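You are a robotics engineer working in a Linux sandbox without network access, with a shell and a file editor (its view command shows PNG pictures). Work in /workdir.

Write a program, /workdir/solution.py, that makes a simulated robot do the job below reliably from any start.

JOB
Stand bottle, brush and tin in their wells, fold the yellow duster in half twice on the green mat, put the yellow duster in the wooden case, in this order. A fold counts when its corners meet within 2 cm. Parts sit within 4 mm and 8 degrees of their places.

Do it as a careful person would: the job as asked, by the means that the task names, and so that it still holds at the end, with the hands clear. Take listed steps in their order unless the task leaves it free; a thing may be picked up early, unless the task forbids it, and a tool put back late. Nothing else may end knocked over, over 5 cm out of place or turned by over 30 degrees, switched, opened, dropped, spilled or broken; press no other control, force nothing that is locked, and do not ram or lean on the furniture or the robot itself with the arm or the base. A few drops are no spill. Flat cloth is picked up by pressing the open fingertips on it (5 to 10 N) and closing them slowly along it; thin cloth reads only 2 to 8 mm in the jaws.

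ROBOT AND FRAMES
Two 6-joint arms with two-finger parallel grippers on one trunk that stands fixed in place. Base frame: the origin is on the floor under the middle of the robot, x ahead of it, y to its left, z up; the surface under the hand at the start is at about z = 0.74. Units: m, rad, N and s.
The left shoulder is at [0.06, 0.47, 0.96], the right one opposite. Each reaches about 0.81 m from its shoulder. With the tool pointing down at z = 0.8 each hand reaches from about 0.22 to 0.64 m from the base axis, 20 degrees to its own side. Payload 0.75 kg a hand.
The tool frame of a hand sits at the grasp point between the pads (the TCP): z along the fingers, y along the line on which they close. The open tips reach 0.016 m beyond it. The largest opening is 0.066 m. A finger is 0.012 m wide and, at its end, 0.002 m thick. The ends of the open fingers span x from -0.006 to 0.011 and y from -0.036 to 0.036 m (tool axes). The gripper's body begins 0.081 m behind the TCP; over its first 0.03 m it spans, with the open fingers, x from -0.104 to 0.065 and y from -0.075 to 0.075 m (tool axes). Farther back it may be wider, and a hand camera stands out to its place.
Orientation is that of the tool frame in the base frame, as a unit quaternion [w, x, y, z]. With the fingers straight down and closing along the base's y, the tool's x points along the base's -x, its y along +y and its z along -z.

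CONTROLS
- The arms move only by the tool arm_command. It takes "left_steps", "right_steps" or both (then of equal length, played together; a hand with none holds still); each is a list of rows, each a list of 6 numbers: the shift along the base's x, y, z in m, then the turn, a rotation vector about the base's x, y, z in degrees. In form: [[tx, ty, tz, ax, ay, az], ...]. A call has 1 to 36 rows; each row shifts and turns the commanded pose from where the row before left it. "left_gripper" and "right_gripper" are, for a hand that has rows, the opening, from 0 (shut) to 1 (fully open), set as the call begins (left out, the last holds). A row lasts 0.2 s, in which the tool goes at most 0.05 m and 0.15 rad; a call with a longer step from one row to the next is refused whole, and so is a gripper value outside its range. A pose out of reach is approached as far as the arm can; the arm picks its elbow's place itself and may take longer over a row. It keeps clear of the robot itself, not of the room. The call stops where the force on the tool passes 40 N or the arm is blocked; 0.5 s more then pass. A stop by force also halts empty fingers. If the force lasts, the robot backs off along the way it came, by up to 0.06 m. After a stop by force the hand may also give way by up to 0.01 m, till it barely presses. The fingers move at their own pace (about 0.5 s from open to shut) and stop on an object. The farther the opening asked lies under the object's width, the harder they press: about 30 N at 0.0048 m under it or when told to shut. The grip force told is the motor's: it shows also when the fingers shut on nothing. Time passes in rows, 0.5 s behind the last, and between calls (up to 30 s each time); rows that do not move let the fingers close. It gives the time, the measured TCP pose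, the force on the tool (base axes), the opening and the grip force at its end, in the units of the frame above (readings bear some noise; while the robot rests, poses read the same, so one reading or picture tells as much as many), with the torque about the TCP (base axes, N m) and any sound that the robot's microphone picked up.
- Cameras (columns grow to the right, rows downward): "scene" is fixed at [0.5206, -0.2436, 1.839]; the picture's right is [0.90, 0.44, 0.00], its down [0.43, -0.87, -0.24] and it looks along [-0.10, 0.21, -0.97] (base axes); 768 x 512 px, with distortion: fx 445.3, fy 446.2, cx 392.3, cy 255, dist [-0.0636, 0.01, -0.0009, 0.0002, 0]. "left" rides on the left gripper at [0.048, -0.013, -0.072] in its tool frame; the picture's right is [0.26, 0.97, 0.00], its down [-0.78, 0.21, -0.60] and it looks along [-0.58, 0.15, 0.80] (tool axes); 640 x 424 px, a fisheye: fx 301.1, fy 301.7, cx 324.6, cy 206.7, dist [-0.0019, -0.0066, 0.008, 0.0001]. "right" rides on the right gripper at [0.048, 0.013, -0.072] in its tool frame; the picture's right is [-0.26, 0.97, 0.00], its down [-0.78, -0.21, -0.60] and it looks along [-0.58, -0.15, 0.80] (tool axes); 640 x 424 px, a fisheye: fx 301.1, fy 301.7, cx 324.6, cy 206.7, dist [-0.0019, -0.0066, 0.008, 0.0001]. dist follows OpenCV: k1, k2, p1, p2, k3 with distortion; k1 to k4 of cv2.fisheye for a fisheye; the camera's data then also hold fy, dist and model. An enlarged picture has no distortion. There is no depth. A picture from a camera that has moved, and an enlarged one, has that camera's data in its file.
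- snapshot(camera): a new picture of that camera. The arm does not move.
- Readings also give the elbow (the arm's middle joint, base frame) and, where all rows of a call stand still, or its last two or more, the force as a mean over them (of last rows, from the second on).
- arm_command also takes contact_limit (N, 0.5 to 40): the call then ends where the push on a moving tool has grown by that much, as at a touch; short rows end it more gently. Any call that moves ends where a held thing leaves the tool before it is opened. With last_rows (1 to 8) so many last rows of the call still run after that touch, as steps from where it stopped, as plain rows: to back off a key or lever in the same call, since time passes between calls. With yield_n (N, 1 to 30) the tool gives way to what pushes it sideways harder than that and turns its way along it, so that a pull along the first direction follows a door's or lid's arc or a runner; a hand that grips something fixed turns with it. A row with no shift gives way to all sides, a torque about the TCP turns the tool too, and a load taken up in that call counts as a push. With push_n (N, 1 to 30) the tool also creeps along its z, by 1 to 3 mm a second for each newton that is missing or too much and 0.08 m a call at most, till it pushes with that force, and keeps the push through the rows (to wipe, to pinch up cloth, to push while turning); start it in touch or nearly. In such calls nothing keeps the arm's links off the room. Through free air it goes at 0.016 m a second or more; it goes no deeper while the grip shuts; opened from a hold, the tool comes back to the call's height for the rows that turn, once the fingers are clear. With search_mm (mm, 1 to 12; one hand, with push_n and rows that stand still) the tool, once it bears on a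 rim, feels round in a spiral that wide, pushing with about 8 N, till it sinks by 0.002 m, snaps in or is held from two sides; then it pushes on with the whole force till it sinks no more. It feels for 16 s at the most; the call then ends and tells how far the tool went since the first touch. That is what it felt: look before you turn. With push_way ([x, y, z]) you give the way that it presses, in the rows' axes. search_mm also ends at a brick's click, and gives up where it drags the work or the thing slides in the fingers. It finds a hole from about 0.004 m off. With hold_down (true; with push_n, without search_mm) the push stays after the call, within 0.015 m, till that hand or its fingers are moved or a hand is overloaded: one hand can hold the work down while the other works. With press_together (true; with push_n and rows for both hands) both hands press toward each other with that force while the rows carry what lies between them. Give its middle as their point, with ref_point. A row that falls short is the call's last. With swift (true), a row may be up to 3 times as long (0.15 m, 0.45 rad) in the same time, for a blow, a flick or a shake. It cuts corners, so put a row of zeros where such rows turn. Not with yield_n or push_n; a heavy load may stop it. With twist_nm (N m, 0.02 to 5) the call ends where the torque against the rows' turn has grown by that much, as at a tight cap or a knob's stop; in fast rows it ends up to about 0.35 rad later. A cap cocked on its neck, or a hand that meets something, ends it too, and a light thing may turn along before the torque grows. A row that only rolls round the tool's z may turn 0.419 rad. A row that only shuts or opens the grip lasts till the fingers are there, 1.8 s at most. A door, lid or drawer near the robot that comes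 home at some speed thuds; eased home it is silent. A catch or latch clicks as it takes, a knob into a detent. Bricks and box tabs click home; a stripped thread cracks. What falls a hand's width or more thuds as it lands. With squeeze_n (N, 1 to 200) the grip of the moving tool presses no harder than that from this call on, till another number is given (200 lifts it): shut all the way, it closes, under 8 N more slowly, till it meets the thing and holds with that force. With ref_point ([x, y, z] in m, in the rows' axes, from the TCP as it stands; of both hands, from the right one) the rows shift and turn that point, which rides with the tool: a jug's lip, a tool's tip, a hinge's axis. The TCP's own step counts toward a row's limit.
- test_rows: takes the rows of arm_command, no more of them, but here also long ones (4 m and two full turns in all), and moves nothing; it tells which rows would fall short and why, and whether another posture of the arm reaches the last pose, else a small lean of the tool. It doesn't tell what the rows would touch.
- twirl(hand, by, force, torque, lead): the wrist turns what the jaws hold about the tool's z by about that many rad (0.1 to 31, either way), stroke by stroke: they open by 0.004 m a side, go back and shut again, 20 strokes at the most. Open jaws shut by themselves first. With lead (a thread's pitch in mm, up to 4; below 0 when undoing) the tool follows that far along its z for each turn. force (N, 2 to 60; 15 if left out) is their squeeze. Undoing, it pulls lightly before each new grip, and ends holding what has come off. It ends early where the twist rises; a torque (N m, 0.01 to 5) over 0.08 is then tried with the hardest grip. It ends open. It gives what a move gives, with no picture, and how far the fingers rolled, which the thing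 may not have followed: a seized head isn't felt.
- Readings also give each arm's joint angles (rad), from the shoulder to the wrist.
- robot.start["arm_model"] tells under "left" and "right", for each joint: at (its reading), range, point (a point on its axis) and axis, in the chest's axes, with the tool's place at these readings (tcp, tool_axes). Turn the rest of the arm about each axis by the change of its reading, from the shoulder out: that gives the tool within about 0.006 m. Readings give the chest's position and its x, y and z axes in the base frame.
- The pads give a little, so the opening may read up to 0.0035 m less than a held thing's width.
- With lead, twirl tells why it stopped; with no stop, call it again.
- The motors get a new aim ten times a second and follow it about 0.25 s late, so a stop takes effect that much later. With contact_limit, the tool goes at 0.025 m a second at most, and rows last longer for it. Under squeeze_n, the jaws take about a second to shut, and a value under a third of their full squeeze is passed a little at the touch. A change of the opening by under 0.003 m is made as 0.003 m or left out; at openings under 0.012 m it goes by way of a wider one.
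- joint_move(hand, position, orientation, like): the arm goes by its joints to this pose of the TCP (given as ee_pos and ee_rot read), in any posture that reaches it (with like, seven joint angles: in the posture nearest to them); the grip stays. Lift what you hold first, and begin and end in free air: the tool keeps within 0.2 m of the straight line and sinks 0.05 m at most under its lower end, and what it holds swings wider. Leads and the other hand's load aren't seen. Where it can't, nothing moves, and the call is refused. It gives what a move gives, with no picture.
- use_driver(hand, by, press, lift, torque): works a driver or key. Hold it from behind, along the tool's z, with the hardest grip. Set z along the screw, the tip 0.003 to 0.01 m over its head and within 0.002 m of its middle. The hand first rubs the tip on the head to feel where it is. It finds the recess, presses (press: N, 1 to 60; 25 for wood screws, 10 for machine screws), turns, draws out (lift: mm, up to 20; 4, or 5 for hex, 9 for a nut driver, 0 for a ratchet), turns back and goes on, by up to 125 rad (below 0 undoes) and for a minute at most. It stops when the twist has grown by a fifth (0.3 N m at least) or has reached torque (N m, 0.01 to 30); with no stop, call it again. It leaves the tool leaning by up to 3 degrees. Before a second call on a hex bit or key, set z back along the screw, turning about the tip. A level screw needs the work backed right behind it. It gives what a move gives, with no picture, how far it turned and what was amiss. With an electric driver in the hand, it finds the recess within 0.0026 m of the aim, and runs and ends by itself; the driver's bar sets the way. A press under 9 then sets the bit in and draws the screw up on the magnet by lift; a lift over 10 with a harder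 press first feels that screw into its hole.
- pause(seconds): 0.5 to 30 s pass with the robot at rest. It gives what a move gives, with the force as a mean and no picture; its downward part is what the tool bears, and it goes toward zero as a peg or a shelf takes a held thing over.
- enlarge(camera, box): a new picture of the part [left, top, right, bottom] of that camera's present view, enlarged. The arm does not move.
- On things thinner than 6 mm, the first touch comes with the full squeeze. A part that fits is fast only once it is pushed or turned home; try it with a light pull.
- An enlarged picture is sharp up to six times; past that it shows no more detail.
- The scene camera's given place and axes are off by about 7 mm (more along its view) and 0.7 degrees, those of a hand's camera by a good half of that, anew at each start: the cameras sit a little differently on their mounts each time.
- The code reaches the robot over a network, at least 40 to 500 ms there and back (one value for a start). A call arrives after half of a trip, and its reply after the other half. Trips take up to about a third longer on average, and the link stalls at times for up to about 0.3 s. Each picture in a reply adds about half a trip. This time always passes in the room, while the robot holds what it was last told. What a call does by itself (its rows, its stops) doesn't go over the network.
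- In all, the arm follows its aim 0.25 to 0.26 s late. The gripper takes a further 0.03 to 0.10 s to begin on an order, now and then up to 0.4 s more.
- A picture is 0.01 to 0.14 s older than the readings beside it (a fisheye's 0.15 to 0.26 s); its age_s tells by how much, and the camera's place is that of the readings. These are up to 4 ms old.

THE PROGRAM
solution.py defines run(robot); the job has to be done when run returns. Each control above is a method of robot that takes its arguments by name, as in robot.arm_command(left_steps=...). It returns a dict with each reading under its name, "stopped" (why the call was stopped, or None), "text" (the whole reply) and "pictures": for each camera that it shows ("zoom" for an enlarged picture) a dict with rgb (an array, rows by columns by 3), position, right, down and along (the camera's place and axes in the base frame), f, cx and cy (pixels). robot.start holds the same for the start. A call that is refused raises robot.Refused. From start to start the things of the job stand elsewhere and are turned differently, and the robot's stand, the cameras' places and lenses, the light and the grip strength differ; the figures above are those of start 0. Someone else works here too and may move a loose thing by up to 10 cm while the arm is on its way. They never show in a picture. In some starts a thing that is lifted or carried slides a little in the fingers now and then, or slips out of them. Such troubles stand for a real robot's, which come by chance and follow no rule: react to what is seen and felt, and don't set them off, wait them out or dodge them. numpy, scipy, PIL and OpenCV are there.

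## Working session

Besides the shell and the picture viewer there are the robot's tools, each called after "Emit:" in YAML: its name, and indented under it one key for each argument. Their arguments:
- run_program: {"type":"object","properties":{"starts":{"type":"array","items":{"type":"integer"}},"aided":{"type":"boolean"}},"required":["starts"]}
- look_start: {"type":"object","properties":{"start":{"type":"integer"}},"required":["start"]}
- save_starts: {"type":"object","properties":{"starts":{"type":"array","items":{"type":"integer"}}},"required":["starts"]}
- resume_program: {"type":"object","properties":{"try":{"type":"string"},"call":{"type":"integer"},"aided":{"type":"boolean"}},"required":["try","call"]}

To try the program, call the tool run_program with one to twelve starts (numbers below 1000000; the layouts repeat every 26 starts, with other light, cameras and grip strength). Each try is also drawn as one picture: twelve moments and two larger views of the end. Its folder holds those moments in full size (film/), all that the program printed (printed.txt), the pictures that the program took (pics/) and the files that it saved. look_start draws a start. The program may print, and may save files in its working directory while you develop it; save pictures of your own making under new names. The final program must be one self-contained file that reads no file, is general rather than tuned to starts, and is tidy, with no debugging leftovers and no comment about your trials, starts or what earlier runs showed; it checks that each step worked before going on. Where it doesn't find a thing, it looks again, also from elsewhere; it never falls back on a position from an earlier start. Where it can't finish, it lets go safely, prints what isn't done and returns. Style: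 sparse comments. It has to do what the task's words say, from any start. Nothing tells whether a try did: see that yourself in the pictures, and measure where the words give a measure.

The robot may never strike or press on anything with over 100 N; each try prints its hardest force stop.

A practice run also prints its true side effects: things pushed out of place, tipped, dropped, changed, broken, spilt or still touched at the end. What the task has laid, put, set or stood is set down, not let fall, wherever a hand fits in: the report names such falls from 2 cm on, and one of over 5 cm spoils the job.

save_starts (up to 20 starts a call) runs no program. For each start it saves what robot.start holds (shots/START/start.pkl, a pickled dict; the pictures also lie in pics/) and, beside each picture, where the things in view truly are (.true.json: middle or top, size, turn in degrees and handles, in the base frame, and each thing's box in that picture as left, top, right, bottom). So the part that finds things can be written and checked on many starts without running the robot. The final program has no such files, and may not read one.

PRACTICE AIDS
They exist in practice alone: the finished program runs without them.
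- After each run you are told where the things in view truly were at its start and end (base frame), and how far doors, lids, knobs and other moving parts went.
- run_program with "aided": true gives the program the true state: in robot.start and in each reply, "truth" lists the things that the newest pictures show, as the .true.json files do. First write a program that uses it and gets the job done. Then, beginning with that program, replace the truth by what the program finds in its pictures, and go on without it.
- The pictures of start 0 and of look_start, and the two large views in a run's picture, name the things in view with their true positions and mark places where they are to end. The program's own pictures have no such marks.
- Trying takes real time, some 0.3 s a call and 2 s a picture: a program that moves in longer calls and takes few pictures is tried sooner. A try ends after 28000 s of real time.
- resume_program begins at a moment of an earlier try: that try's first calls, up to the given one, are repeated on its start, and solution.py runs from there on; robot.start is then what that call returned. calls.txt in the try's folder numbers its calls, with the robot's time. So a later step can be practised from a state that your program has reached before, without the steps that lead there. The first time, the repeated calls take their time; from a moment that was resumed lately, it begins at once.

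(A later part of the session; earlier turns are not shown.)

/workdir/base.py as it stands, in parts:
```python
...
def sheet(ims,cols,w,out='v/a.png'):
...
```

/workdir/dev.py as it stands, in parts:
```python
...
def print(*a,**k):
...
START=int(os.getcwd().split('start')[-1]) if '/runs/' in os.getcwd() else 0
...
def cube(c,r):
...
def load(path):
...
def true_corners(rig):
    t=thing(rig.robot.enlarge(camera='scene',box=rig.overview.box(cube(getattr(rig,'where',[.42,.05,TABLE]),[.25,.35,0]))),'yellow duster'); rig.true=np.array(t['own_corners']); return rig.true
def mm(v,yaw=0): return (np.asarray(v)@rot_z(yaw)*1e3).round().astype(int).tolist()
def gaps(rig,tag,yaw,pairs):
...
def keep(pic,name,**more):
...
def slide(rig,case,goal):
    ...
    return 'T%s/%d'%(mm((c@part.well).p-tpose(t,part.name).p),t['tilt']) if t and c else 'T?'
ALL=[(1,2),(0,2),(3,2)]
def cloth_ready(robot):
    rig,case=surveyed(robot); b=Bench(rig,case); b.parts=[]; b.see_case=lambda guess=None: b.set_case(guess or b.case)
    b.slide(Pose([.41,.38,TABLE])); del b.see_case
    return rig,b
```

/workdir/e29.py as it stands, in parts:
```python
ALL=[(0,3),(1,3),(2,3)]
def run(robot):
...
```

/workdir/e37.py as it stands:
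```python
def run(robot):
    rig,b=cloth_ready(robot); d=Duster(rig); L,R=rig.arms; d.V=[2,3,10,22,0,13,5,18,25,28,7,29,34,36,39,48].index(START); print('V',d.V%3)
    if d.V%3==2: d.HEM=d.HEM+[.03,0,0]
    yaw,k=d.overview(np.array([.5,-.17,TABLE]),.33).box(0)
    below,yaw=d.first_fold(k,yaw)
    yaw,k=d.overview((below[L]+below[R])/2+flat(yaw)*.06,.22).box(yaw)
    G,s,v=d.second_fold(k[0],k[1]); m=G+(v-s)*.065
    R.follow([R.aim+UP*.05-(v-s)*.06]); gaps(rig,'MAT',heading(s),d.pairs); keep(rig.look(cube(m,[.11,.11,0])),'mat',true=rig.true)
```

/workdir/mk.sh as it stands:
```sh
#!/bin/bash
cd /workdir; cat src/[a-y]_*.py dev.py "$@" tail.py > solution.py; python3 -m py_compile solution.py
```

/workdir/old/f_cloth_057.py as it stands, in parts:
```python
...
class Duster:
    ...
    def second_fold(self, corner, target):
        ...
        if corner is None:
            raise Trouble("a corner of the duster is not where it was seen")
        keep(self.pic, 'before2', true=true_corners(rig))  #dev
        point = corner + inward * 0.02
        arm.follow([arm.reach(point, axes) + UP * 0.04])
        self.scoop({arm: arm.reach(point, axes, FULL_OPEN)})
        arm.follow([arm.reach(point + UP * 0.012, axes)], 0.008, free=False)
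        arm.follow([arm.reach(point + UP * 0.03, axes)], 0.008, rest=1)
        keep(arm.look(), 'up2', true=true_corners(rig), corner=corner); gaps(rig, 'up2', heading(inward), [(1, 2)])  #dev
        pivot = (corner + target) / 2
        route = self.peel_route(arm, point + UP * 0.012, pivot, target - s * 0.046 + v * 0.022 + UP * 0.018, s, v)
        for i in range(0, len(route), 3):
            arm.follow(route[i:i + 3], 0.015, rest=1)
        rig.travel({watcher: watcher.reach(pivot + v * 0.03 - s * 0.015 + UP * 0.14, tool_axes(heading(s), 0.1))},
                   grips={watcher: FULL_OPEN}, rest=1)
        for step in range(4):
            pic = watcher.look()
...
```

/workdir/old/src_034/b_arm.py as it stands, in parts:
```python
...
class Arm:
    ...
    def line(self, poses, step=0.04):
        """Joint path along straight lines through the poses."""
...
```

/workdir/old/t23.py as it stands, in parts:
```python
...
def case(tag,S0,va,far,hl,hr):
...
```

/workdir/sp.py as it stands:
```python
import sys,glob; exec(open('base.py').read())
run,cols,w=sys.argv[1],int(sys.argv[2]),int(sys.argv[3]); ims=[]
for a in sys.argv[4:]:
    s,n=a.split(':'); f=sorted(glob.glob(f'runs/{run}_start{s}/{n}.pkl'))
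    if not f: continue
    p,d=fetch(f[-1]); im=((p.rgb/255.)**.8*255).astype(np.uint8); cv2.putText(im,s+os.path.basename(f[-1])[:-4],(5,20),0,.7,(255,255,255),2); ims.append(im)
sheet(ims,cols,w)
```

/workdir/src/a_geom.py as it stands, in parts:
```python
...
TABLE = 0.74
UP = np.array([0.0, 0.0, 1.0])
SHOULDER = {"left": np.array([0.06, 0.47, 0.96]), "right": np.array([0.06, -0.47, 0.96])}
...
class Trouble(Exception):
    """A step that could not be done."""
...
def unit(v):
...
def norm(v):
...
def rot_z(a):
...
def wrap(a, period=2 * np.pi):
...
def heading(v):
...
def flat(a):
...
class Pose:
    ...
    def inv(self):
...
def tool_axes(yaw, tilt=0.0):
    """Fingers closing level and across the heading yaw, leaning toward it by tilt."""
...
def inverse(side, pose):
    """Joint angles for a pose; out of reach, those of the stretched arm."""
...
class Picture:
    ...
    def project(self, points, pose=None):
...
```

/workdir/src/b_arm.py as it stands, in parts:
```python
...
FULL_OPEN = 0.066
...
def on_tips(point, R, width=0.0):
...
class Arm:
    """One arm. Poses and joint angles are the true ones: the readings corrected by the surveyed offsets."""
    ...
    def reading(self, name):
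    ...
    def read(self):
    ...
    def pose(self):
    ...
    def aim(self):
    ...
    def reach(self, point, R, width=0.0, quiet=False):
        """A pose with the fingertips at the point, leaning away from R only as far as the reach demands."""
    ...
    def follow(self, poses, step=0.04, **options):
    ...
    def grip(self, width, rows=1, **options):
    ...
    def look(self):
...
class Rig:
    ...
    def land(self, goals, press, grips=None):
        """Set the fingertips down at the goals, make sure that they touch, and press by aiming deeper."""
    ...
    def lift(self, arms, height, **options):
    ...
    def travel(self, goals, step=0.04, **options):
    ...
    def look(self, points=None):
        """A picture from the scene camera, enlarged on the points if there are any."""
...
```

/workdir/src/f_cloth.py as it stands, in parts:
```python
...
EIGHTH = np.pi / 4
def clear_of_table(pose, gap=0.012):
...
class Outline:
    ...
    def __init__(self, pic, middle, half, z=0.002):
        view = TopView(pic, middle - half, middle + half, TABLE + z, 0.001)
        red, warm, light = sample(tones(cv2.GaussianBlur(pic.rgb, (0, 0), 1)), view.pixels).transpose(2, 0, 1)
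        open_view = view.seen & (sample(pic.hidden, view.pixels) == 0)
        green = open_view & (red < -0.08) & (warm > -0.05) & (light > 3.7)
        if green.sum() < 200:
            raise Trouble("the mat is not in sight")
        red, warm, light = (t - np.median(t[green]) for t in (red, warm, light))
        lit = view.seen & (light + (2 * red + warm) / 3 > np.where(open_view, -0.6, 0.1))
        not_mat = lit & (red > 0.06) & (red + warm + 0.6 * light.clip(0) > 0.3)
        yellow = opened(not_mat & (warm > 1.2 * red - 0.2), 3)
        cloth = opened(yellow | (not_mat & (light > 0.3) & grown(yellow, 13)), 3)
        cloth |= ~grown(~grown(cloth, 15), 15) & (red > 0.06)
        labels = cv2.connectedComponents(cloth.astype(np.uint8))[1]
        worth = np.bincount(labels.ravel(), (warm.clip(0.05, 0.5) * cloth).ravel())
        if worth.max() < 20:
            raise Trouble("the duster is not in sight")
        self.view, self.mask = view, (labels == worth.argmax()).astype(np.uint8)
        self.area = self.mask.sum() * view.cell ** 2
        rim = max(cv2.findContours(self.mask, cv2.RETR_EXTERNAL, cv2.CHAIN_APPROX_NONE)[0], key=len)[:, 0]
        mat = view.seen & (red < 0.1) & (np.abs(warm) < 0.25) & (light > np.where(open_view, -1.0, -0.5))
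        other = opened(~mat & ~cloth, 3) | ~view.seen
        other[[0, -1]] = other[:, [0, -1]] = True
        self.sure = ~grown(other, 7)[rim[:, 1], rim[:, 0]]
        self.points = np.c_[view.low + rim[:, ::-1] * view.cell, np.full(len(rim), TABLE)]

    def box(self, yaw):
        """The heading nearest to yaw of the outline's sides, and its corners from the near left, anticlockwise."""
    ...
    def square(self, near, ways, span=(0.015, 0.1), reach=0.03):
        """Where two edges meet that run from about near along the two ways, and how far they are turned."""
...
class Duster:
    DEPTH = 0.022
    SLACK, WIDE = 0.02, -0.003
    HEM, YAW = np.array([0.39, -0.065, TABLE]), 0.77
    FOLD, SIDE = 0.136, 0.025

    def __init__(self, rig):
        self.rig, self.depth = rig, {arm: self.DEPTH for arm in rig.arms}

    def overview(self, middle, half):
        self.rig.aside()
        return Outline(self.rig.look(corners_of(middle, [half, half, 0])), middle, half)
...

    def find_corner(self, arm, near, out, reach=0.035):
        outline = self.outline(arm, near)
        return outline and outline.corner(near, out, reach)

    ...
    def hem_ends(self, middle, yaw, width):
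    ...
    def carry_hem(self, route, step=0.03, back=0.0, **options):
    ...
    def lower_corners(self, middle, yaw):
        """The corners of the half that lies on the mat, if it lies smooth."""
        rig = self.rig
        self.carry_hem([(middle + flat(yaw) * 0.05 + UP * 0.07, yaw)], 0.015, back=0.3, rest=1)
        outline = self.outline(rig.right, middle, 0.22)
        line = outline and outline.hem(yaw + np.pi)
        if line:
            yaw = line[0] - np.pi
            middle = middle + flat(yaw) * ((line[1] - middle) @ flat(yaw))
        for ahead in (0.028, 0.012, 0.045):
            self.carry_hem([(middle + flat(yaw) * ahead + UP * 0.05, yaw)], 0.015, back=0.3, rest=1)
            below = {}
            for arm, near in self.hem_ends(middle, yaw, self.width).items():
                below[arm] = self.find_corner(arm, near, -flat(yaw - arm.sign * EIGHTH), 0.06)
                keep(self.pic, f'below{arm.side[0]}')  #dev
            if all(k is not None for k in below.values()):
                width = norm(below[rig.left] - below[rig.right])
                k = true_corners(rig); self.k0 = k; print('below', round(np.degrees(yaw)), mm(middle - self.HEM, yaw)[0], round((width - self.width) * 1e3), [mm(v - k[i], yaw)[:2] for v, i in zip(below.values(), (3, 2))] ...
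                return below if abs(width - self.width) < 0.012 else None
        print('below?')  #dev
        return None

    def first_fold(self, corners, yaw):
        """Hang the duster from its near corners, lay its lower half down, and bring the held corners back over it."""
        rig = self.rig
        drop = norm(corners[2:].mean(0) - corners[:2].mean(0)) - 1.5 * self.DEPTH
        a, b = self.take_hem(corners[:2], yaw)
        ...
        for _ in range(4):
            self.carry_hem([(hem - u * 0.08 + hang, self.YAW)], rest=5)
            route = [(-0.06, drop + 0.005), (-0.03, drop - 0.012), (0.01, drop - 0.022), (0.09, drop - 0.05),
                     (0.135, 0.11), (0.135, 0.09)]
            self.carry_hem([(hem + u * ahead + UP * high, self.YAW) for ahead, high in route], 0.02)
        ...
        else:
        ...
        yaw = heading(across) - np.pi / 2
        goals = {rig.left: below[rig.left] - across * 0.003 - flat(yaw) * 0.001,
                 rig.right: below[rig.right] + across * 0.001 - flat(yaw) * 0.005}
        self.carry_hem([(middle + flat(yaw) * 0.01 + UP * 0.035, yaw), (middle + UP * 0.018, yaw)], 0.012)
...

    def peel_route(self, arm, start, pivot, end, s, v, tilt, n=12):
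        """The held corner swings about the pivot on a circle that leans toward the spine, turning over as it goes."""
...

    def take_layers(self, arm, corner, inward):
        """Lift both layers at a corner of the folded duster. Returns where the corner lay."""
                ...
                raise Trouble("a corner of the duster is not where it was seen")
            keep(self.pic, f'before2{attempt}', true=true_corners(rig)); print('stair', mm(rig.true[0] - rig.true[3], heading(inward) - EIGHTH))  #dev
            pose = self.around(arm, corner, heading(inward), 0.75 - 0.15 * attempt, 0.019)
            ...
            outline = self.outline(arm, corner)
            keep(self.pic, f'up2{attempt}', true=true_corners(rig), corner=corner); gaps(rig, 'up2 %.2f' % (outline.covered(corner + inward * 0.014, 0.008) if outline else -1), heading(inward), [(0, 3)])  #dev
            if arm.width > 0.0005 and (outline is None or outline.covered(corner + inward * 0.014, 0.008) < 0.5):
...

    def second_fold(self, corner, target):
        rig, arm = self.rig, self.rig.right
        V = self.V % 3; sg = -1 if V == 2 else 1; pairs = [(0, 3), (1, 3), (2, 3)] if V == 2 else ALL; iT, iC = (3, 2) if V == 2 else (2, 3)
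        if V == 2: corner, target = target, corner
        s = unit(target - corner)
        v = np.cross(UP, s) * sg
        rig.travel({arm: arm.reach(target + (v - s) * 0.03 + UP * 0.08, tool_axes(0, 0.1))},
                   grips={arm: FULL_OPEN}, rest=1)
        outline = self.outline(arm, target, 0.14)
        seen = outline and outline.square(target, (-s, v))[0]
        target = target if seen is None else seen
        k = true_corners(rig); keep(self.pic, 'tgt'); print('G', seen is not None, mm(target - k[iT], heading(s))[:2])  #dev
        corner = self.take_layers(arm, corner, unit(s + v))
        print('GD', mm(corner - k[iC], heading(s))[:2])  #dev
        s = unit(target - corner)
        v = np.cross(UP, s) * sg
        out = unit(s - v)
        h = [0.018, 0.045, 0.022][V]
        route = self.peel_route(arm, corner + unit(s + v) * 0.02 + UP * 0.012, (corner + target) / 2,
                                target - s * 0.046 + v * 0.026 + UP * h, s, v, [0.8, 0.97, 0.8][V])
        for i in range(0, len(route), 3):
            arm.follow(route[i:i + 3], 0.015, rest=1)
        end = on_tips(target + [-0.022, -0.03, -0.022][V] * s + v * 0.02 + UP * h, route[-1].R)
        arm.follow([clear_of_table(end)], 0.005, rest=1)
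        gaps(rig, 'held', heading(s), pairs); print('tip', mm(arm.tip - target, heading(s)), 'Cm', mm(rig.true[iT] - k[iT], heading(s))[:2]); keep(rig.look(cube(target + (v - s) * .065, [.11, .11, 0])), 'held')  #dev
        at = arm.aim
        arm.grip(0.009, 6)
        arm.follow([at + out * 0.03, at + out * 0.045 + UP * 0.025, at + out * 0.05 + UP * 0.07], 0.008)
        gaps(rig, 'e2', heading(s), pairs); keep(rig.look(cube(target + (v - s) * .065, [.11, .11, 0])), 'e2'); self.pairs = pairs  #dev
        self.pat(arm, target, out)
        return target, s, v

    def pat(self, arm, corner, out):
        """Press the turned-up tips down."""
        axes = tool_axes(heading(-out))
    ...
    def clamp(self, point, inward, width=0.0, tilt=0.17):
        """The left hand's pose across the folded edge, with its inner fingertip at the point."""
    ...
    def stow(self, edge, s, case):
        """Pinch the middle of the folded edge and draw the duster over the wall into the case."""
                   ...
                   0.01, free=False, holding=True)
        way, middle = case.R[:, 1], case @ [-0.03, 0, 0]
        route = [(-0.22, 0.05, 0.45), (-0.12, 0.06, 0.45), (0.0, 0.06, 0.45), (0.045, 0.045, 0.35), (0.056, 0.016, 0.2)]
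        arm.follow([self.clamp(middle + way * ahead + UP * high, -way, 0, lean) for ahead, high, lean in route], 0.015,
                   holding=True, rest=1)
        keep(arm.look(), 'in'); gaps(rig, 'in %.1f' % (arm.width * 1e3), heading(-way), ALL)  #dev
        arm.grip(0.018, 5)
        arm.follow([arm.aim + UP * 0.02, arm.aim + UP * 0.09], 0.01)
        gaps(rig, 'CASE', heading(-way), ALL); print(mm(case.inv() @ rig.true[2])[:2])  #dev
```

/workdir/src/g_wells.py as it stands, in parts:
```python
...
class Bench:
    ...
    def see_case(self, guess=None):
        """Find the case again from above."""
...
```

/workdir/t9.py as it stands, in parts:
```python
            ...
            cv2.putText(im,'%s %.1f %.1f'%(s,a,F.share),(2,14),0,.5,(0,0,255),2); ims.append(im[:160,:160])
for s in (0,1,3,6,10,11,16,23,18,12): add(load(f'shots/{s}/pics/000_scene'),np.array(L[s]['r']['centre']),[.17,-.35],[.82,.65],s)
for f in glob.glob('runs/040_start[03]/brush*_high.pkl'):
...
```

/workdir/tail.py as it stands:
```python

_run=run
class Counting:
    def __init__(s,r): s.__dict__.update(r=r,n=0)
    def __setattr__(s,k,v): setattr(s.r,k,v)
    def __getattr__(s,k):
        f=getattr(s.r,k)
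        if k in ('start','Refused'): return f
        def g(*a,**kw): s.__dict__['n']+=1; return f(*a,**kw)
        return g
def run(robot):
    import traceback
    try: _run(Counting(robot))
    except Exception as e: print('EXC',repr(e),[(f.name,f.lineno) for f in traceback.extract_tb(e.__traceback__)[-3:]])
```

View /workdir/v/a.png

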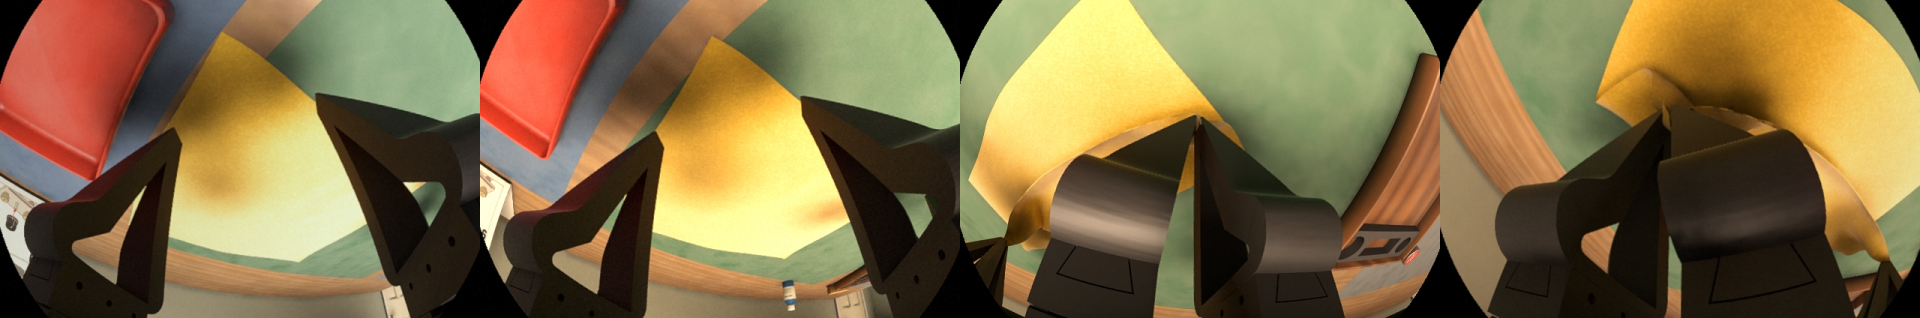

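```bash
cd /workdir && python3 - <<'E'
s=open('src/f_cloth.py').read()
s=s.replace('''    def find_corner(self''','''    def push(self, now, goal):
        """Slide and turn the flat duster under the open fingertips."""
        rig, arm = self.rig, self.rig.right
        turn = goal.yaw - now.yaw
        spots = [np.array([x, y, 0]) for x in np.arange(-0.06, 0.061, 0.01) for y in np.arange(-0.06, 0.061, 0.01)]
        spot = min(spots, key=lambda p: norm(p) + 5 * max(norm(((now @ p) - SHOULDER["right"])[:2]),
                                                          norm(((goal @ p) - SHOULDER["right"])[:2]), 0.57))
        start, end = now @ spot, goal @ spot
        facing = heading(start - SHOULDER["right"]) - turn / 2
        route = [on_tips(start + (end - start) * t, tool_axes(facing + turn * t), FULL_OPEN) for t in np.linspace(0, 1, 9)]
        rig.travel({arm: route[0] + UP * 0.06}, grips={arm: FULL_OPEN})
        rig.land({arm: route[0]}, 0.004)
        press = UP * (arm.aim.p[2] - route[0].p[2])
        arm.follow([pose + press for pose in route[1:]], 0.012, free=False, rest=1)
        print('push', mm(spot), mm(press)[2], mm(arm.pose.p - route[-1].p), arm.reading('force'))  #dev
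        rig.lift([arm], 0.07)

    def place(self):
        """Lay the duster with a short side toward the robot. Returns its heading and its corners."""
        goal = Pose([0.48, -0.09, TABLE])
        for attempt in range(4):
            outline = self.overview(np.array([0.5, -0.15, TABLE]), 0.36)
            yaw, corners = outline.box(0)
            keep(outline.pic, f'flat{attempt}'); print('place', round(np.degrees(yaw)), mm(corners.mean(0) - goal.p)[:2], mm(norm(corners - np.roll(corners, 1, 0))[:3]), '%.4f' % outline.area)  #dev
            if norm(corners[0] - corners[1]) + norm(corners[2] - corners[3]) > \\
                    norm(corners[0] - corners[3]) + norm(corners[1] - corners[2]):
                yaw += np.pi / 2
            now = Pose(corners.mean(0), rot_z(yaw))
            if abs(yaw) < 0.35 and norm(now.p - goal.p) < 0.025:
                return yaw, corners
            self.push(now, goal)
        raise Trouble("the duster could not be laid straight")

    def find_corner(self''')
s=s.replace("        self.view, self.mask = view,","        self.pic = pic  #dev\n        self.view, self.mask = view,")
# lower corners with lateral shifts
a=s.index("        for ahead in (0.028, 0.012, 0.045):"); b=s.index("    def first_fold")
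s=s[:a]+'''        below = {}
        for ahead, aside in [(0.028, 0), (0.022, -0.015), (0.022, 0.015), (0.045, 0)]:
            self.carry_hem([(middle + rot_z(yaw) @ [ahead, aside, 0.05], yaw)], 0.015, back=0.3, rest=1)
            for arm, near in self.hem_ends(middle, yaw, self.width).items():
                if below.get(arm) is None:
                    below[arm] = self.find_corner(arm, near, -flat(yaw - arm.sign * EIGHTH), 0.06)
                    keep(self.pic, f'below{arm.side[0]}')  #dev
            if all(k is not None for k in below.values()):
                width = norm(below[rig.left] - below[rig.right])
                k = true_corners(rig); self.k0 = k; print('below', ahead, aside, round(np.degrees(yaw)), mm(middle - self.HEM, yaw)[0], round((width - self.width) * 1e3), [mm(v - k[i], yaw)[:2] for v, i in zip(below.values(), (3, 2))])  #dev
                return below if abs(width - self.width) < 0.012 else None
        print('below?')  #dev
        return None

'''+s[b:]
s=s.replace('''(0.09, drop - 0.05),
                     (0.135, 0.11), (0.135, 0.09)]''','''(0.09, drop - 0.05),
                     (0.15, 0.13), (0.15, 0.1)]''')
a=s.index('    def peel_route'); b=s.index('    def take_layers')
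s=s[:a]+s[a:b].replace("0.107 *","0.094 *")+s[b:]
a=s.index('    def second_fold'); b=s.index('    def pat(')
s=s[:a]+'''    def second_fold(self, corner, target):
        rig, arm = self.rig, self.rig.right
        s = unit(target - corner)
        v = np.cross(UP, s)
        rig.travel({arm: arm.reach(target + (v - s) * 0.03 + UP * 0.08, tool_axes(heading(s + v), 0.1))},
                   grips={arm: FULL_OPEN}, rest=1)
        outline = self.outline(arm, target, 0.14)
        seen = outline and outline.square(target, (-s, v))[0]
        target = target if seen is None else seen
        k = true_corners(rig); keep(self.pic, 'tgt'); print('G', seen is not None, mm(target - k[2], heading(s))[:2])  #dev
        corner = self.take_layers(arm, corner, unit(s + v))
        s = unit(target - corner)
        v = np.cross(UP, s)
        out = unit(s - v)
        h = [0.025, 0.04][self.V % 2]
        route = self.peel_route(arm, corner + unit(s + v) * 0.02 + UP * 0.012, (corner + target) / 2,
                                target - s * 0.052 + v * 0.026 + UP * h, s, v, 0.8)
        for i in range(0, len(route), 3):
            arm.follow(route[i:i + 3], 0.015, rest=1)
        outline = self.outline(arm, target, 0.14)
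        seen = outline and outline.square(target - s * 0.008 - v * 0.005, (-s, v))[0]
        keep(self.pic, 'own', true=true_corners(rig), target=target, s=s, v=v, G=target + rig.true[2] - k[2]); print('own', seen is not None and mm(seen - target, heading(s))[:2], mm(rig.true[2] - k[2], heading(s))[:2])  #dev
        target = target + (rig.true[2] - k[2]) * [1, 1, 0]  #dev
        end = on_tips(target - s * 0.026 + v * 0.026 + UP * h, route[-1].R)
        arm.follow([clear_of_table(end)], 0.005, rest=1)
        gaps(rig, 'held', heading(s), ALL); print('tip', mm(arm.tip - target, heading(s)), 'Cm', mm(rig.true[2] - k[2], heading(s))[:2]); keep(rig.look(cube(target + (v - s) * .065, [.11, .11, 0])), 'held')  #dev
        at = arm.aim
        arm.grip(0.009, 6)
        arm.follow([at + out * 0.03, at + out * 0.045 + UP * 0.025, at + out * 0.05 + UP * 0.07], 0.008)
        gaps(rig, 'e2', heading(s), ALL); keep(rig.look(cube(target + (v - s) * .065, [.11, .11, 0])), 'e2')  #dev
        self.pat(arm, target, out)
        return target, s, v

'''+s[b:]
open('src/f_cloth.py','w').write(s)
s=open('dev.py').read()
s=s.replace("rig.true=np.array(t['own_corners']);","rig.true=np.roll(np.array(t['own_corners']),-1,0);")
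open('dev.py','w').write(s)
open('e37.py','w').write('''def run(robot):
    rig,b=cloth_ready(robot); d=Duster(rig); L,R=rig.arms; d.V=[2,3,10,22,0,13,5,25,8,24,6,14,28,7,29,34,36,39,48].index(START); print('V',d.V%2)
    yaw,k=d.place()
    below,yaw=d.first_fold(k,yaw)
    yaw,k=d.overview((below[L]+below[R])/2+flat(yaw)*.07,.22).box(yaw)
    G,s,v=d.second_fold(k[0],k[1]); m=G+(v-s)*.065
    R.follow([Pose(G+[-.1,.05,.15],tool_axes(0,-.3))]); gaps(rig,'MAT',heading(s),ALL); keep(rig.look(cube(m,[.11,.11,0])),'mat',true=rig.true)
''')
E
./mk.sh e37.py
```

```text
(no output)
```

Emit:
run_program:
  starts: [2,3,25,24]
  aided: true

```text
start 2: the program ran to its end; ended at 99 s after 53 calls; force stops 0; side effects: none; picture: runs/078_start2/film.png
truly, at the start (base frame, m): fluid bottle middle [0.62, 0.411, 0.782], turned -1.0 degrees; record brush middle [0.516, 0.405, 0.759], turned -2.0 degrees; putty tin middle [0.314, 0.382, 0.757], turned -145.0 degrees; yellow duster middle [0.555, -0.097, 0.74], its own corners [[0.384, 0.004, 0.741], [0.474, -0.271, 0.741], [0.717, -0.196, 0.741], [0.627, 0.078, 0.743]], 100% lying open; green mat top [0.435, 0.07, 0.74], turned 90.0 degrees; wooden case top [0.496, 0.21, 0.745], turned -90.0 degrees
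truly, at the end (base frame, m): fluid bottle middle [0.62, 0.411, 0.782], turned -1.0 degrees; record brush middle [0.458, 0.501, 0.759], turned 0.0 degrees; putty tin middle [0.256, 0.406, 0.757], turned -69.0 degrees; yellow duster middle [0.507, -0.061, 0.743], its own corners [[0.397, 0.084, 0.741], [0.35, -0.132, 0.741], [0.584, -0.226, 0.741], [0.649, 0.053, 0.743]], 92% lying open; green mat top [0.435, 0.07, 0.74], turned 90.0 degrees; wooden case top [0.377, 0.381, 0.745], turned -90.0 degrees; wooden case middle [0.406, 0.381, 0.755], turned -90.0 degrees; scrap tray middle [0.49, -0.4, 0.752], turned -90.0 degrees

start 3: the program ran to its end; ended at 104 s after 53 calls; force stops 0; side effects: none; picture: runs/078_start3/film.png
truly, at the start (base frame, m): fluid bottle middle [0.598, 0.371, 0.782], turned 158.0 degrees; record brush middle [0.685, 0.352, 0.759], turned 141.0 degrees; putty tin middle [0.308, 0.308, 0.757], turned 151.0 degrees; yellow duster middle [0.498, -0.175, 0.74], its own corners [[0.372, -0.02, 0.741], [0.362, -0.309, 0.741], [0.615, -0.323, 0.741], [0.625, -0.035, 0.743]], 100% lying open; green mat top [0.435, 0.02, 0.74], turned 90.0 degrees; wooden case top [0.496, 0.16, 0.745], turned -90.0 degrees
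truly, at the end (base frame, m): fluid bottle middle [0.595, 0.403, 0.782], turned 116.0 degrees; record brush middle [0.685, 0.352, 0.759], turned 141.0 degrees; putty tin middle [0.251, 0.335, 0.757], turned -134.0 degrees; yellow duster middle [0.489, -0.084, 0.746], its own corners [[0.404, 0.032, 0.741], [0.338, -0.156, 0.741], [0.585, -0.206, 0.741], [0.635, -0.061, 0.743]], 67% lying open; green mat top [0.435, 0.02, 0.74], turned 90.0 degrees; wooden case top [0.374, 0.379, 0.745], turned -92.0 degrees; wooden case middle [0.403, 0.378, 0.755], turned -92.0 degrees; scrap tray middle [0.49, -0.45, 0.752], turned -90.0 degrees

start 25: the program ran to its end; ended at 98 s after 53 calls; force stops 0; side effects: none; picture: runs/078_start25/film.png
truly, at the start (base frame, m): fluid bottle middle [0.533, 0.261, 0.782], turned -79.0 degrees; record brush middle [0.616, 0.282, 0.759], turned -165.0 degrees; putty tin middle [0.344, 0.197, 0.757], turned 70.0 degrees; yellow duster middle [0.529, -0.255, 0.74], its own corners [[0.381, -0.123, 0.741], [0.416, -0.41, 0.741], [0.668, -0.384, 0.741], [0.633, -0.097, 0.743]], 100% lying open; green mat top [0.435, -0.03, 0.74], turned 90.0 degrees; wooden case top [0.496, 0.11, 0.745], turned -90.0 degrees; wooden case middle [0.525, 0.11, 0.755], turned -90.0 degrees; scrap tray middle [0.49, -0.5, 0.752], turned -90.0 degrees
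truly, at the end (base frame, m): fluid bottle middle [0.48, 0.492, 0.782], turned 122.0 degrees; record brush middle [0.536, 0.49, 0.759], turned 178.0 degrees; putty tin middle [0.267, 0.245, 0.757], turned -153.0 degrees; yellow duster middle [0.459, -0.095, 0.746], its own corners [[0.477, 0.09, 0.741], [0.311, -0.139, 0.741], [0.499, -0.25, 0.741], [0.599, -0.097, 0.743]], 72% lying open; green mat top [0.435, -0.03, 0.74], turned 90.0 degrees; wooden case top [0.379, 0.374, 0.745], turned -92.0 degrees; wooden case middle [0.408, 0.373, 0.755], turned -92.0 degrees; scrap tray middle [0.49, -0.5, 0.752], turned -90.0 degrees

start 24: the program ran to its end; ended at 103 s after 48 calls; force stops 0; side effects: none; picture: runs/078_start24/film.png
truly, at the start (base frame, m): fluid bottle middle [0.459, 0.168, 0.782], turned -23.0 degrees; record brush middle [0.287, 0.098, 0.759], turned 39.0 degrees; putty tin middle [0.569, 0.225, 0.757], turned 11.0 degrees; yellow duster middle [0.531, -0.314, 0.74], its own corners [[0.424, -0.145, 0.741], [0.379, -0.431, 0.741], [0.629, -0.476, 0.741], [0.674, -0.19, 0.743]], 100% lying open; green mat top [0.435, -0.13, 0.74], turned 90.0 degrees; wooden case top [0.496, 0.01, 0.745], turned -90.0 degrees; wooden case middle [0.525, 0.01, 0.755], turned -90.0 degrees
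truly, at the end (base frame, m): fluid bottle middle [0.338, 0.531, 0.782], turned -14.0 degrees; record brush middle [0.279, 0.105, 0.759], turned 53.0 degrees; putty tin middle [0.531, 0.502, 0.757], turned -139.0 degrees; yellow duster middle [0.465, -0.082, 0.746], its own corners [[0.603, 0.038, 0.741], [0.323, -0.04, 0.741], [0.395, -0.196, 0.756], [0.555, -0.208, 0.743]], 67% lying open; green mat top [0.435, -0.13, 0.74], turned 90.0 degrees; wooden case top [0.368, 0.381, 0.745], turned -91.0 degrees; scrap tray middle [0.49, -0.6, 0.752], turned -90.0 degrees; wooden case middle [0.397, 0.38, 0.755], turned -91.0 degrees
```

```bash
cd /workdir; python3 lg.py 078 wall,case,at,off,h1,moved,land,astride,scoop,shut,in,G,stair,up2,dep; python3 sp.py 078 5 380 $(for s in 2 3 25 24; do echo $s:flat1 $s:own $s:held $s:e2 $s:mat; done)
```

```text
2 V 0|place 17 67,-11 256,289,254 0.0747|push -40,30,0 -4 6,-2,1 6.4,5.5,-0.2|place -18 7,45 256,169,252 0.0602|push -20,-30,0 -4 2,2,1 7.1,6.2,-4.5|place -14 10,36 256,203,252 0.0637|push -20,-20,0 -4 0,5,0 9.2,9.6,0.3|place -12 14,31 257,221,251 0.0659|push -20,20,0 -4 3,3,1 -0.3,-0.9,-3.6|EXC Trouble(the duster could not be laid straight) (run,1814),(run,1797),(place,1160)
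3 V 1|place -2 18,-79 254,286,253 0.0738|push 0,0,0 -4 5,2,0 -10.3,-10.0,2.6|place -29 -4,-16 249,191,247 0.0525|push 0,0,0 -4 2,0,0 -10.5,-10.3,4.4|place -28 -2,-14 250,191,248 0.0530|push 0,0,0 -4 4,1,0 -2.1,-2.4,5.6|place -22 11,-8 250,195,249 0.0489|push 0,0,0 -4 3,1,0 12.6,10.4,-1.6|EXC Trouble(the duster could not be laid straight) (run,1814),(run,1797),(place,1160)
24 V 1|place -9 62,-218 253,286,252 0.0733|push 0,0,0 -4 3,-3,0 -8.8,-10.6,6.3|place 23 18,-34 287,223,216 0.0588|push 0,0,0 -4 4,-2,0 -11.9,-12.5,5.6|place 25 9,-21 287,182,182 0.0497|push 0,0,0 -4 5,-2,0 -10.5,-12.4,6.0|place 13 4,-8 286,166,162 0.0461|EXC Trouble(a corner of the duster is not where it was seen) (run,1798),(first_fold,1249),(take_hem,1211)
25 V 1|place 8 55,-151 253,285,252 0.0727|push 0,0,0 -4 2,-1,0 -11.1,-11.7,5.6|place -42 23,-20 249,286,236 0.0552|push 0,0,0 -4 0,0,0 11.7,10.5,-2.8|place -36 12,-4 213,264,235 0.0521|push -10,0,0 -4 3,0,0 10.8,8.7,-0.2|place -42 3,-1 244,284,208 0.0502|push 0,0,0 -4 2,2,0 3.1,2.1,-3.6|EXC Trouble(the duster could not be laid straight) (run,1814),(run,1797),(place,1160)
```

View /workdir/v/a.png

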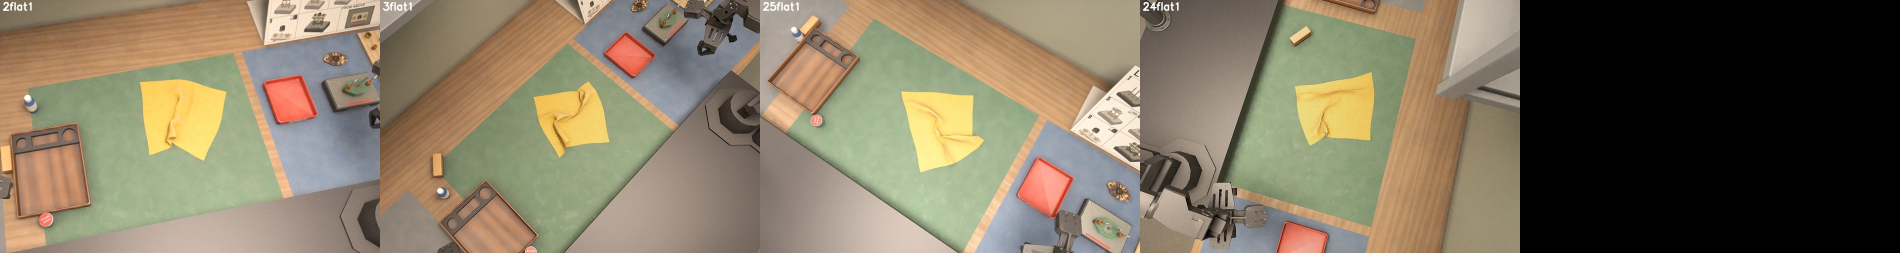

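```bash
cd /workdir && cat > t21.py <<'E'
import sys,glob; exec(open('base.py').read())
ims=[]
for s in (24,2,6):
    p=load(f'shots/{s}/pics/000_scene') if os.path.exists(f'shots/{s}/pics/000_scene.png') else None
    X,Y=np.meshgrid(np.arange(.95,.1,-.002),np.arange(.95,-.75,-.002),indexing='ij'); uv=p.project(np.dstack([X,Y,X*0+TABLE])).astype(np.float32)
    im=cv2.remap(p.rgb,uv[...,0],uv[...,1],1)
    for y in np.arange(-.6,.9,.2): c=int((.95-y)/.002); cv2.line(im,(c,0),(c,10),(255,255,255),2); cv2.putText(im,'%.1f'%y,(c-12,25),0,.5,(255,255,255),1)
    for x in (.2,.4,.6,.8): r=int((.95-x)/.002); cv2.line(im,(0,r),(10,r),(255,255,255),2); cv2.putText(im,'%.1f'%x,(12,r+5),0,.5,(255,255,255),1)
    ims.append(im)
sheet(ims,3,640)
E
python3 t21.py
```

```text
(no output)
```

View /workdir/v/a.png

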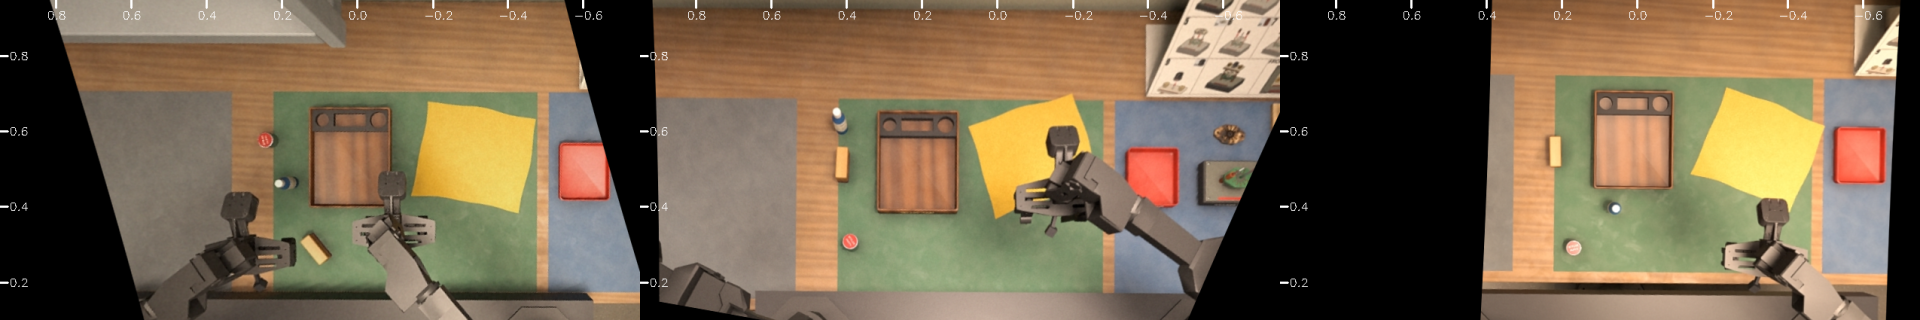

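```bash
cd /workdir && grep -n "HEM, YAW" old/f_cloth_057.py && python3 - <<'E'
s=open('src/f_cloth.py').read()
a=s.index('    def push('); b=s.index('    def find_corner'); s=s[:a]+s[b:]
s=s.replace("HEM, YAW = np.array([0.39, -0.065, TABLE]), 0.77","HEM, YAW = np.array([0.385, 0.085, TABLE]), -0.8")
s=s.replace('''(0.15, 0.13), (0.15, 0.1)]''','''(0.135, 0.11), (0.135, 0.09)]''').replace("0.094 *","0.107 *")
s=s.replace('''below[rig.left] - across * 0.003 - flat(yaw) * 0.001,
                 rig.right: below[rig.right] + across * 0.001 - flat(yaw) * 0.005}''','''below[rig.left] - across * 0.001 - flat(yaw) * 0.003,
                 rig.right: below[rig.right] - across * 0.001 - flat(yaw) * 0.005}''')
s=s.replace("mm(rig.true[0] - rig.true[3], heading(inward) - EIGHTH))","mm(rig.true[1] - rig.true[2], heading(inward) + EIGHTH))").replace("heading(inward), [(0, 3)])  #dev","heading(inward), [(1, 2)])  #dev")
a=s.index('    def second_fold'); b=s.index('    def pat(')
s=s[:a]+'''    def second_fold(self, corner, target):
        rig, arm, watcher = self.rig, self.rig.left, self.rig.right
        s = unit(target - corner)
        v = np.cross(s, UP)
        rig.travel({arm: arm.reach(target + (v - s) * 0.03 + UP * 0.08, tool_axes(heading(v - s), 0.1))},
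                   grips={arm: FULL_OPEN}, rest=1)
        outline = self.outline(arm, target, 0.14)
        seen = outline and outline.square(target, (-s, v))[0]
        target = target if seen is None else seen
        k = true_corners(rig); keep(self.pic, 'tgt', true=k, target=target, s=s, v=v); print('G', seen is not None, mm(target - k[3], heading(s))[:2])  #dev
        corner = self.take_layers(arm, corner, unit(s + v))
        s = unit(target - corner)
        v = np.cross(s, UP)
        out = unit(s - v)
        h = [0.03, 0.045][self.V % 2]
        route = self.peel_route(arm, corner + unit(s + v) * 0.02 + UP * 0.012, (corner + target) / 2,
                                target - s * 0.055 + v * 0.026 + UP * h, s, v, 0.8)
        for i in range(0, len(route), 3):
            arm.follow(route[i:i + 3], 0.015, rest=1)
        outline = self.outline(arm, target, 0.14)
        seen = outline and outline.square(target - s * 0.008 - v * 0.005, (-s, v))[0]
        keep(self.pic, 'own', true=true_corners(rig), target=target, s=s, v=v, G=target + rig.true[3] - k[3]); print('own', seen is not None and mm(seen - target, heading(s))[:2], mm(rig.true[3] - k[3], heading(s))[:2])  #dev
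        target = target + (rig.true[3] - k[3]) * [1, 1, 0]  #dev
        end = on_tips(target - s * 0.026 + v * 0.028 + UP * h, route[-1].R)
        arm.follow([clear_of_table(end)], 0.005, rest=1)
        gaps(rig, 'held', heading(s), ALL); print('tip', mm(arm.tip - target, heading(s)), 'Cm', mm(rig.true[3] - k[3], heading(s))[:2]); keep(rig.look(cube(target + (v - s) * .065, [.11, .11, 0])), 'held')  #dev
        at = arm.aim
        arm.grip(0.009, 6)
        arm.follow([at + out * 0.03, at + out * 0.045 + UP * 0.025, at + out * 0.05 + UP * 0.07], 0.008)
        gaps(rig, 'e2', heading(s), ALL); keep(rig.look(cube(target + (v - s) * .065, [.11, .11, 0])), 'e2')  #dev
        self.pat(arm, target, out)
        return target, s, v

'''+s[b:]
a=s.index("        way, middle = case.R[:, 1], case @"); b=s.index("        keep(arm.look(), 'in')")
s=s[:a]+'''        way, middle = case.R[:, 1], case @ [-0.03, 0, 0]
        route, at, facing = [], point - s * 0.03 + UP * 0.045, heading(-s)
        entry = middle - way * 0.2
        while norm((entry - at)[:2]) > 0.02:
            lead = np.clip(wrap(heading(entry - at) - facing), -0.9, 0.9)
            at, facing = at + flat(facing + lead) * 0.02, facing + 0.02 * np.sin(lead) / 0.085
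            route.append(self.clamp(at, -flat(facing), 0, 0.45))
        arm.follow(route, 0.012, holding=True, rest=1)
        gaps(rig, 'turned %d' % np.degrees(facing), heading(-way), ALL); keep(rig.look(cube(at, [.15, .15, 0])), 'turned')  #dev
        route = [(-0.12, 0.06, 0.45), (0.0, 0.06, 0.45), (0.045, 0.045, 0.35), (0.056, 0.016, 0.2)]
        arm.follow([self.clamp(middle + way * ahead + UP * high, -way, 0, lean) for ahead, high, lean in route], 0.015,
                   holding=True, rest=1)
'''+s[b:]
s=s.replace("print(mm(case.inv() @ rig.true[2])[:2])","print(mm(case.inv() @ rig.true[3])[:2])")
open('src/f_cloth.py','w').write(s)
s=open('dev.py').read()
s=s.replace("rig.true=np.roll(np.array(t['own_corners']),-1,0);","rig.true=np.array(t['own_corners']);").replace("ALL=[(1,2),(0,2),(3,2)]","ALL=[(0,3),(1,3),(2,3)]").replace("b.slide(Pose([.41,.38,TABLE]))","b.slide(Pose([.40,.52,TABLE]))")
open('dev.py','w').write(s)
open('e37.py','w').write('''def run(robot):
    rig,b=cloth_ready(robot); d=Duster(rig); L,R=rig.arms; b.see_case(); d.V=[2,3,10,22,0,13,5,28,25,8,24,6,14,7,29,34,36,39,48].index(START); print('V',d.V%2)
    yaw,k=d.overview(np.array([.5,-.17,TABLE]),.33).box(0)
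    below,yaw=d.first_fold(k,yaw)
    yaw,k=d.overview((below[L]+below[R])/2+flat(yaw)*.06,.22).box(yaw)
    G,s,v=d.second_fold(k[1],k[0]); m=G+(v-s)*.065
    o=d.overview(m,.12); gaps(rig,'MAT',heading(s),ALL); keep(rig.look(cube(m,[.11,.11,0])),'mat',true=rig.true)
    yaw,k=o.box(heading(s)); rig.where=[.45,.3,TABLE]
    d.stow((k[0]+k[1])/2,flat(yaw),b.case); rig.travel({R:Pose([.3,-.1,1],tool_axes(.5)),L:Pose([.4,.2,1],tool_axes(-.5))}); keep(rig.look(cube(b.case.p,[.17,.17,0])),'case')
''')
E
./mk.sh e37.py; cat > t22.py <<'E'
exec(open('base.py').read())
class A: pass
a=A(); a.side='left'; a.reach=lambda *x,**k: Arm.reach(a,*x,**k)
r=A(); r.left=a; r.arms=[]; d=Duster(r)
for ang,p in [(44,(.45,.04,.74)),(0,(.36,.1,.78)),(-60,(.36,.2,.78)),(-90,(.37,.45,.8))]:
    P=d.clamp(np.array(p),flat(np.radians(ang)),0,.45); print(inverse('left',P))
s=flat(-.8+np.pi/2); v=np.cross(s,UP)
for R,p in [(tool_axes(heading(v-s),.1),(.5,.15,.82)),(tool_axes(heading(s-v),-.8),(.49,.15,.77)),(tool_axes(heading(s+v),.75),(.32,-.03,.74))]: print(inverse('left',a.reach(np.array(p),R)))
E
python3 t22.py
```

```text
103:    HEM, YAW = np.array([0.378, 0.06, TABLE]), -EIGHTH
[-0.9987  1.0945  0.8525  0.4791  1.252   2.7626]
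[-1.0726  0.5065  1.9486  1.0144  0.5037  2.7425]
[-0.6395  0.3549  2.1159 -0.3904  0.4325 -0.8376]
[ 0.2313  0.2761  2.2113 -0.5939  0.8581  0.6715]
[-0.6012  0.7641  1.1452 -0.0901  1.1783  1.0165]
[-0.3603  0.7654  1.5969 -1.132   0.8414 -1.0906]
[-1.3428  0.9319  1.3123  0.9534  0.9467 -1.9332]
```

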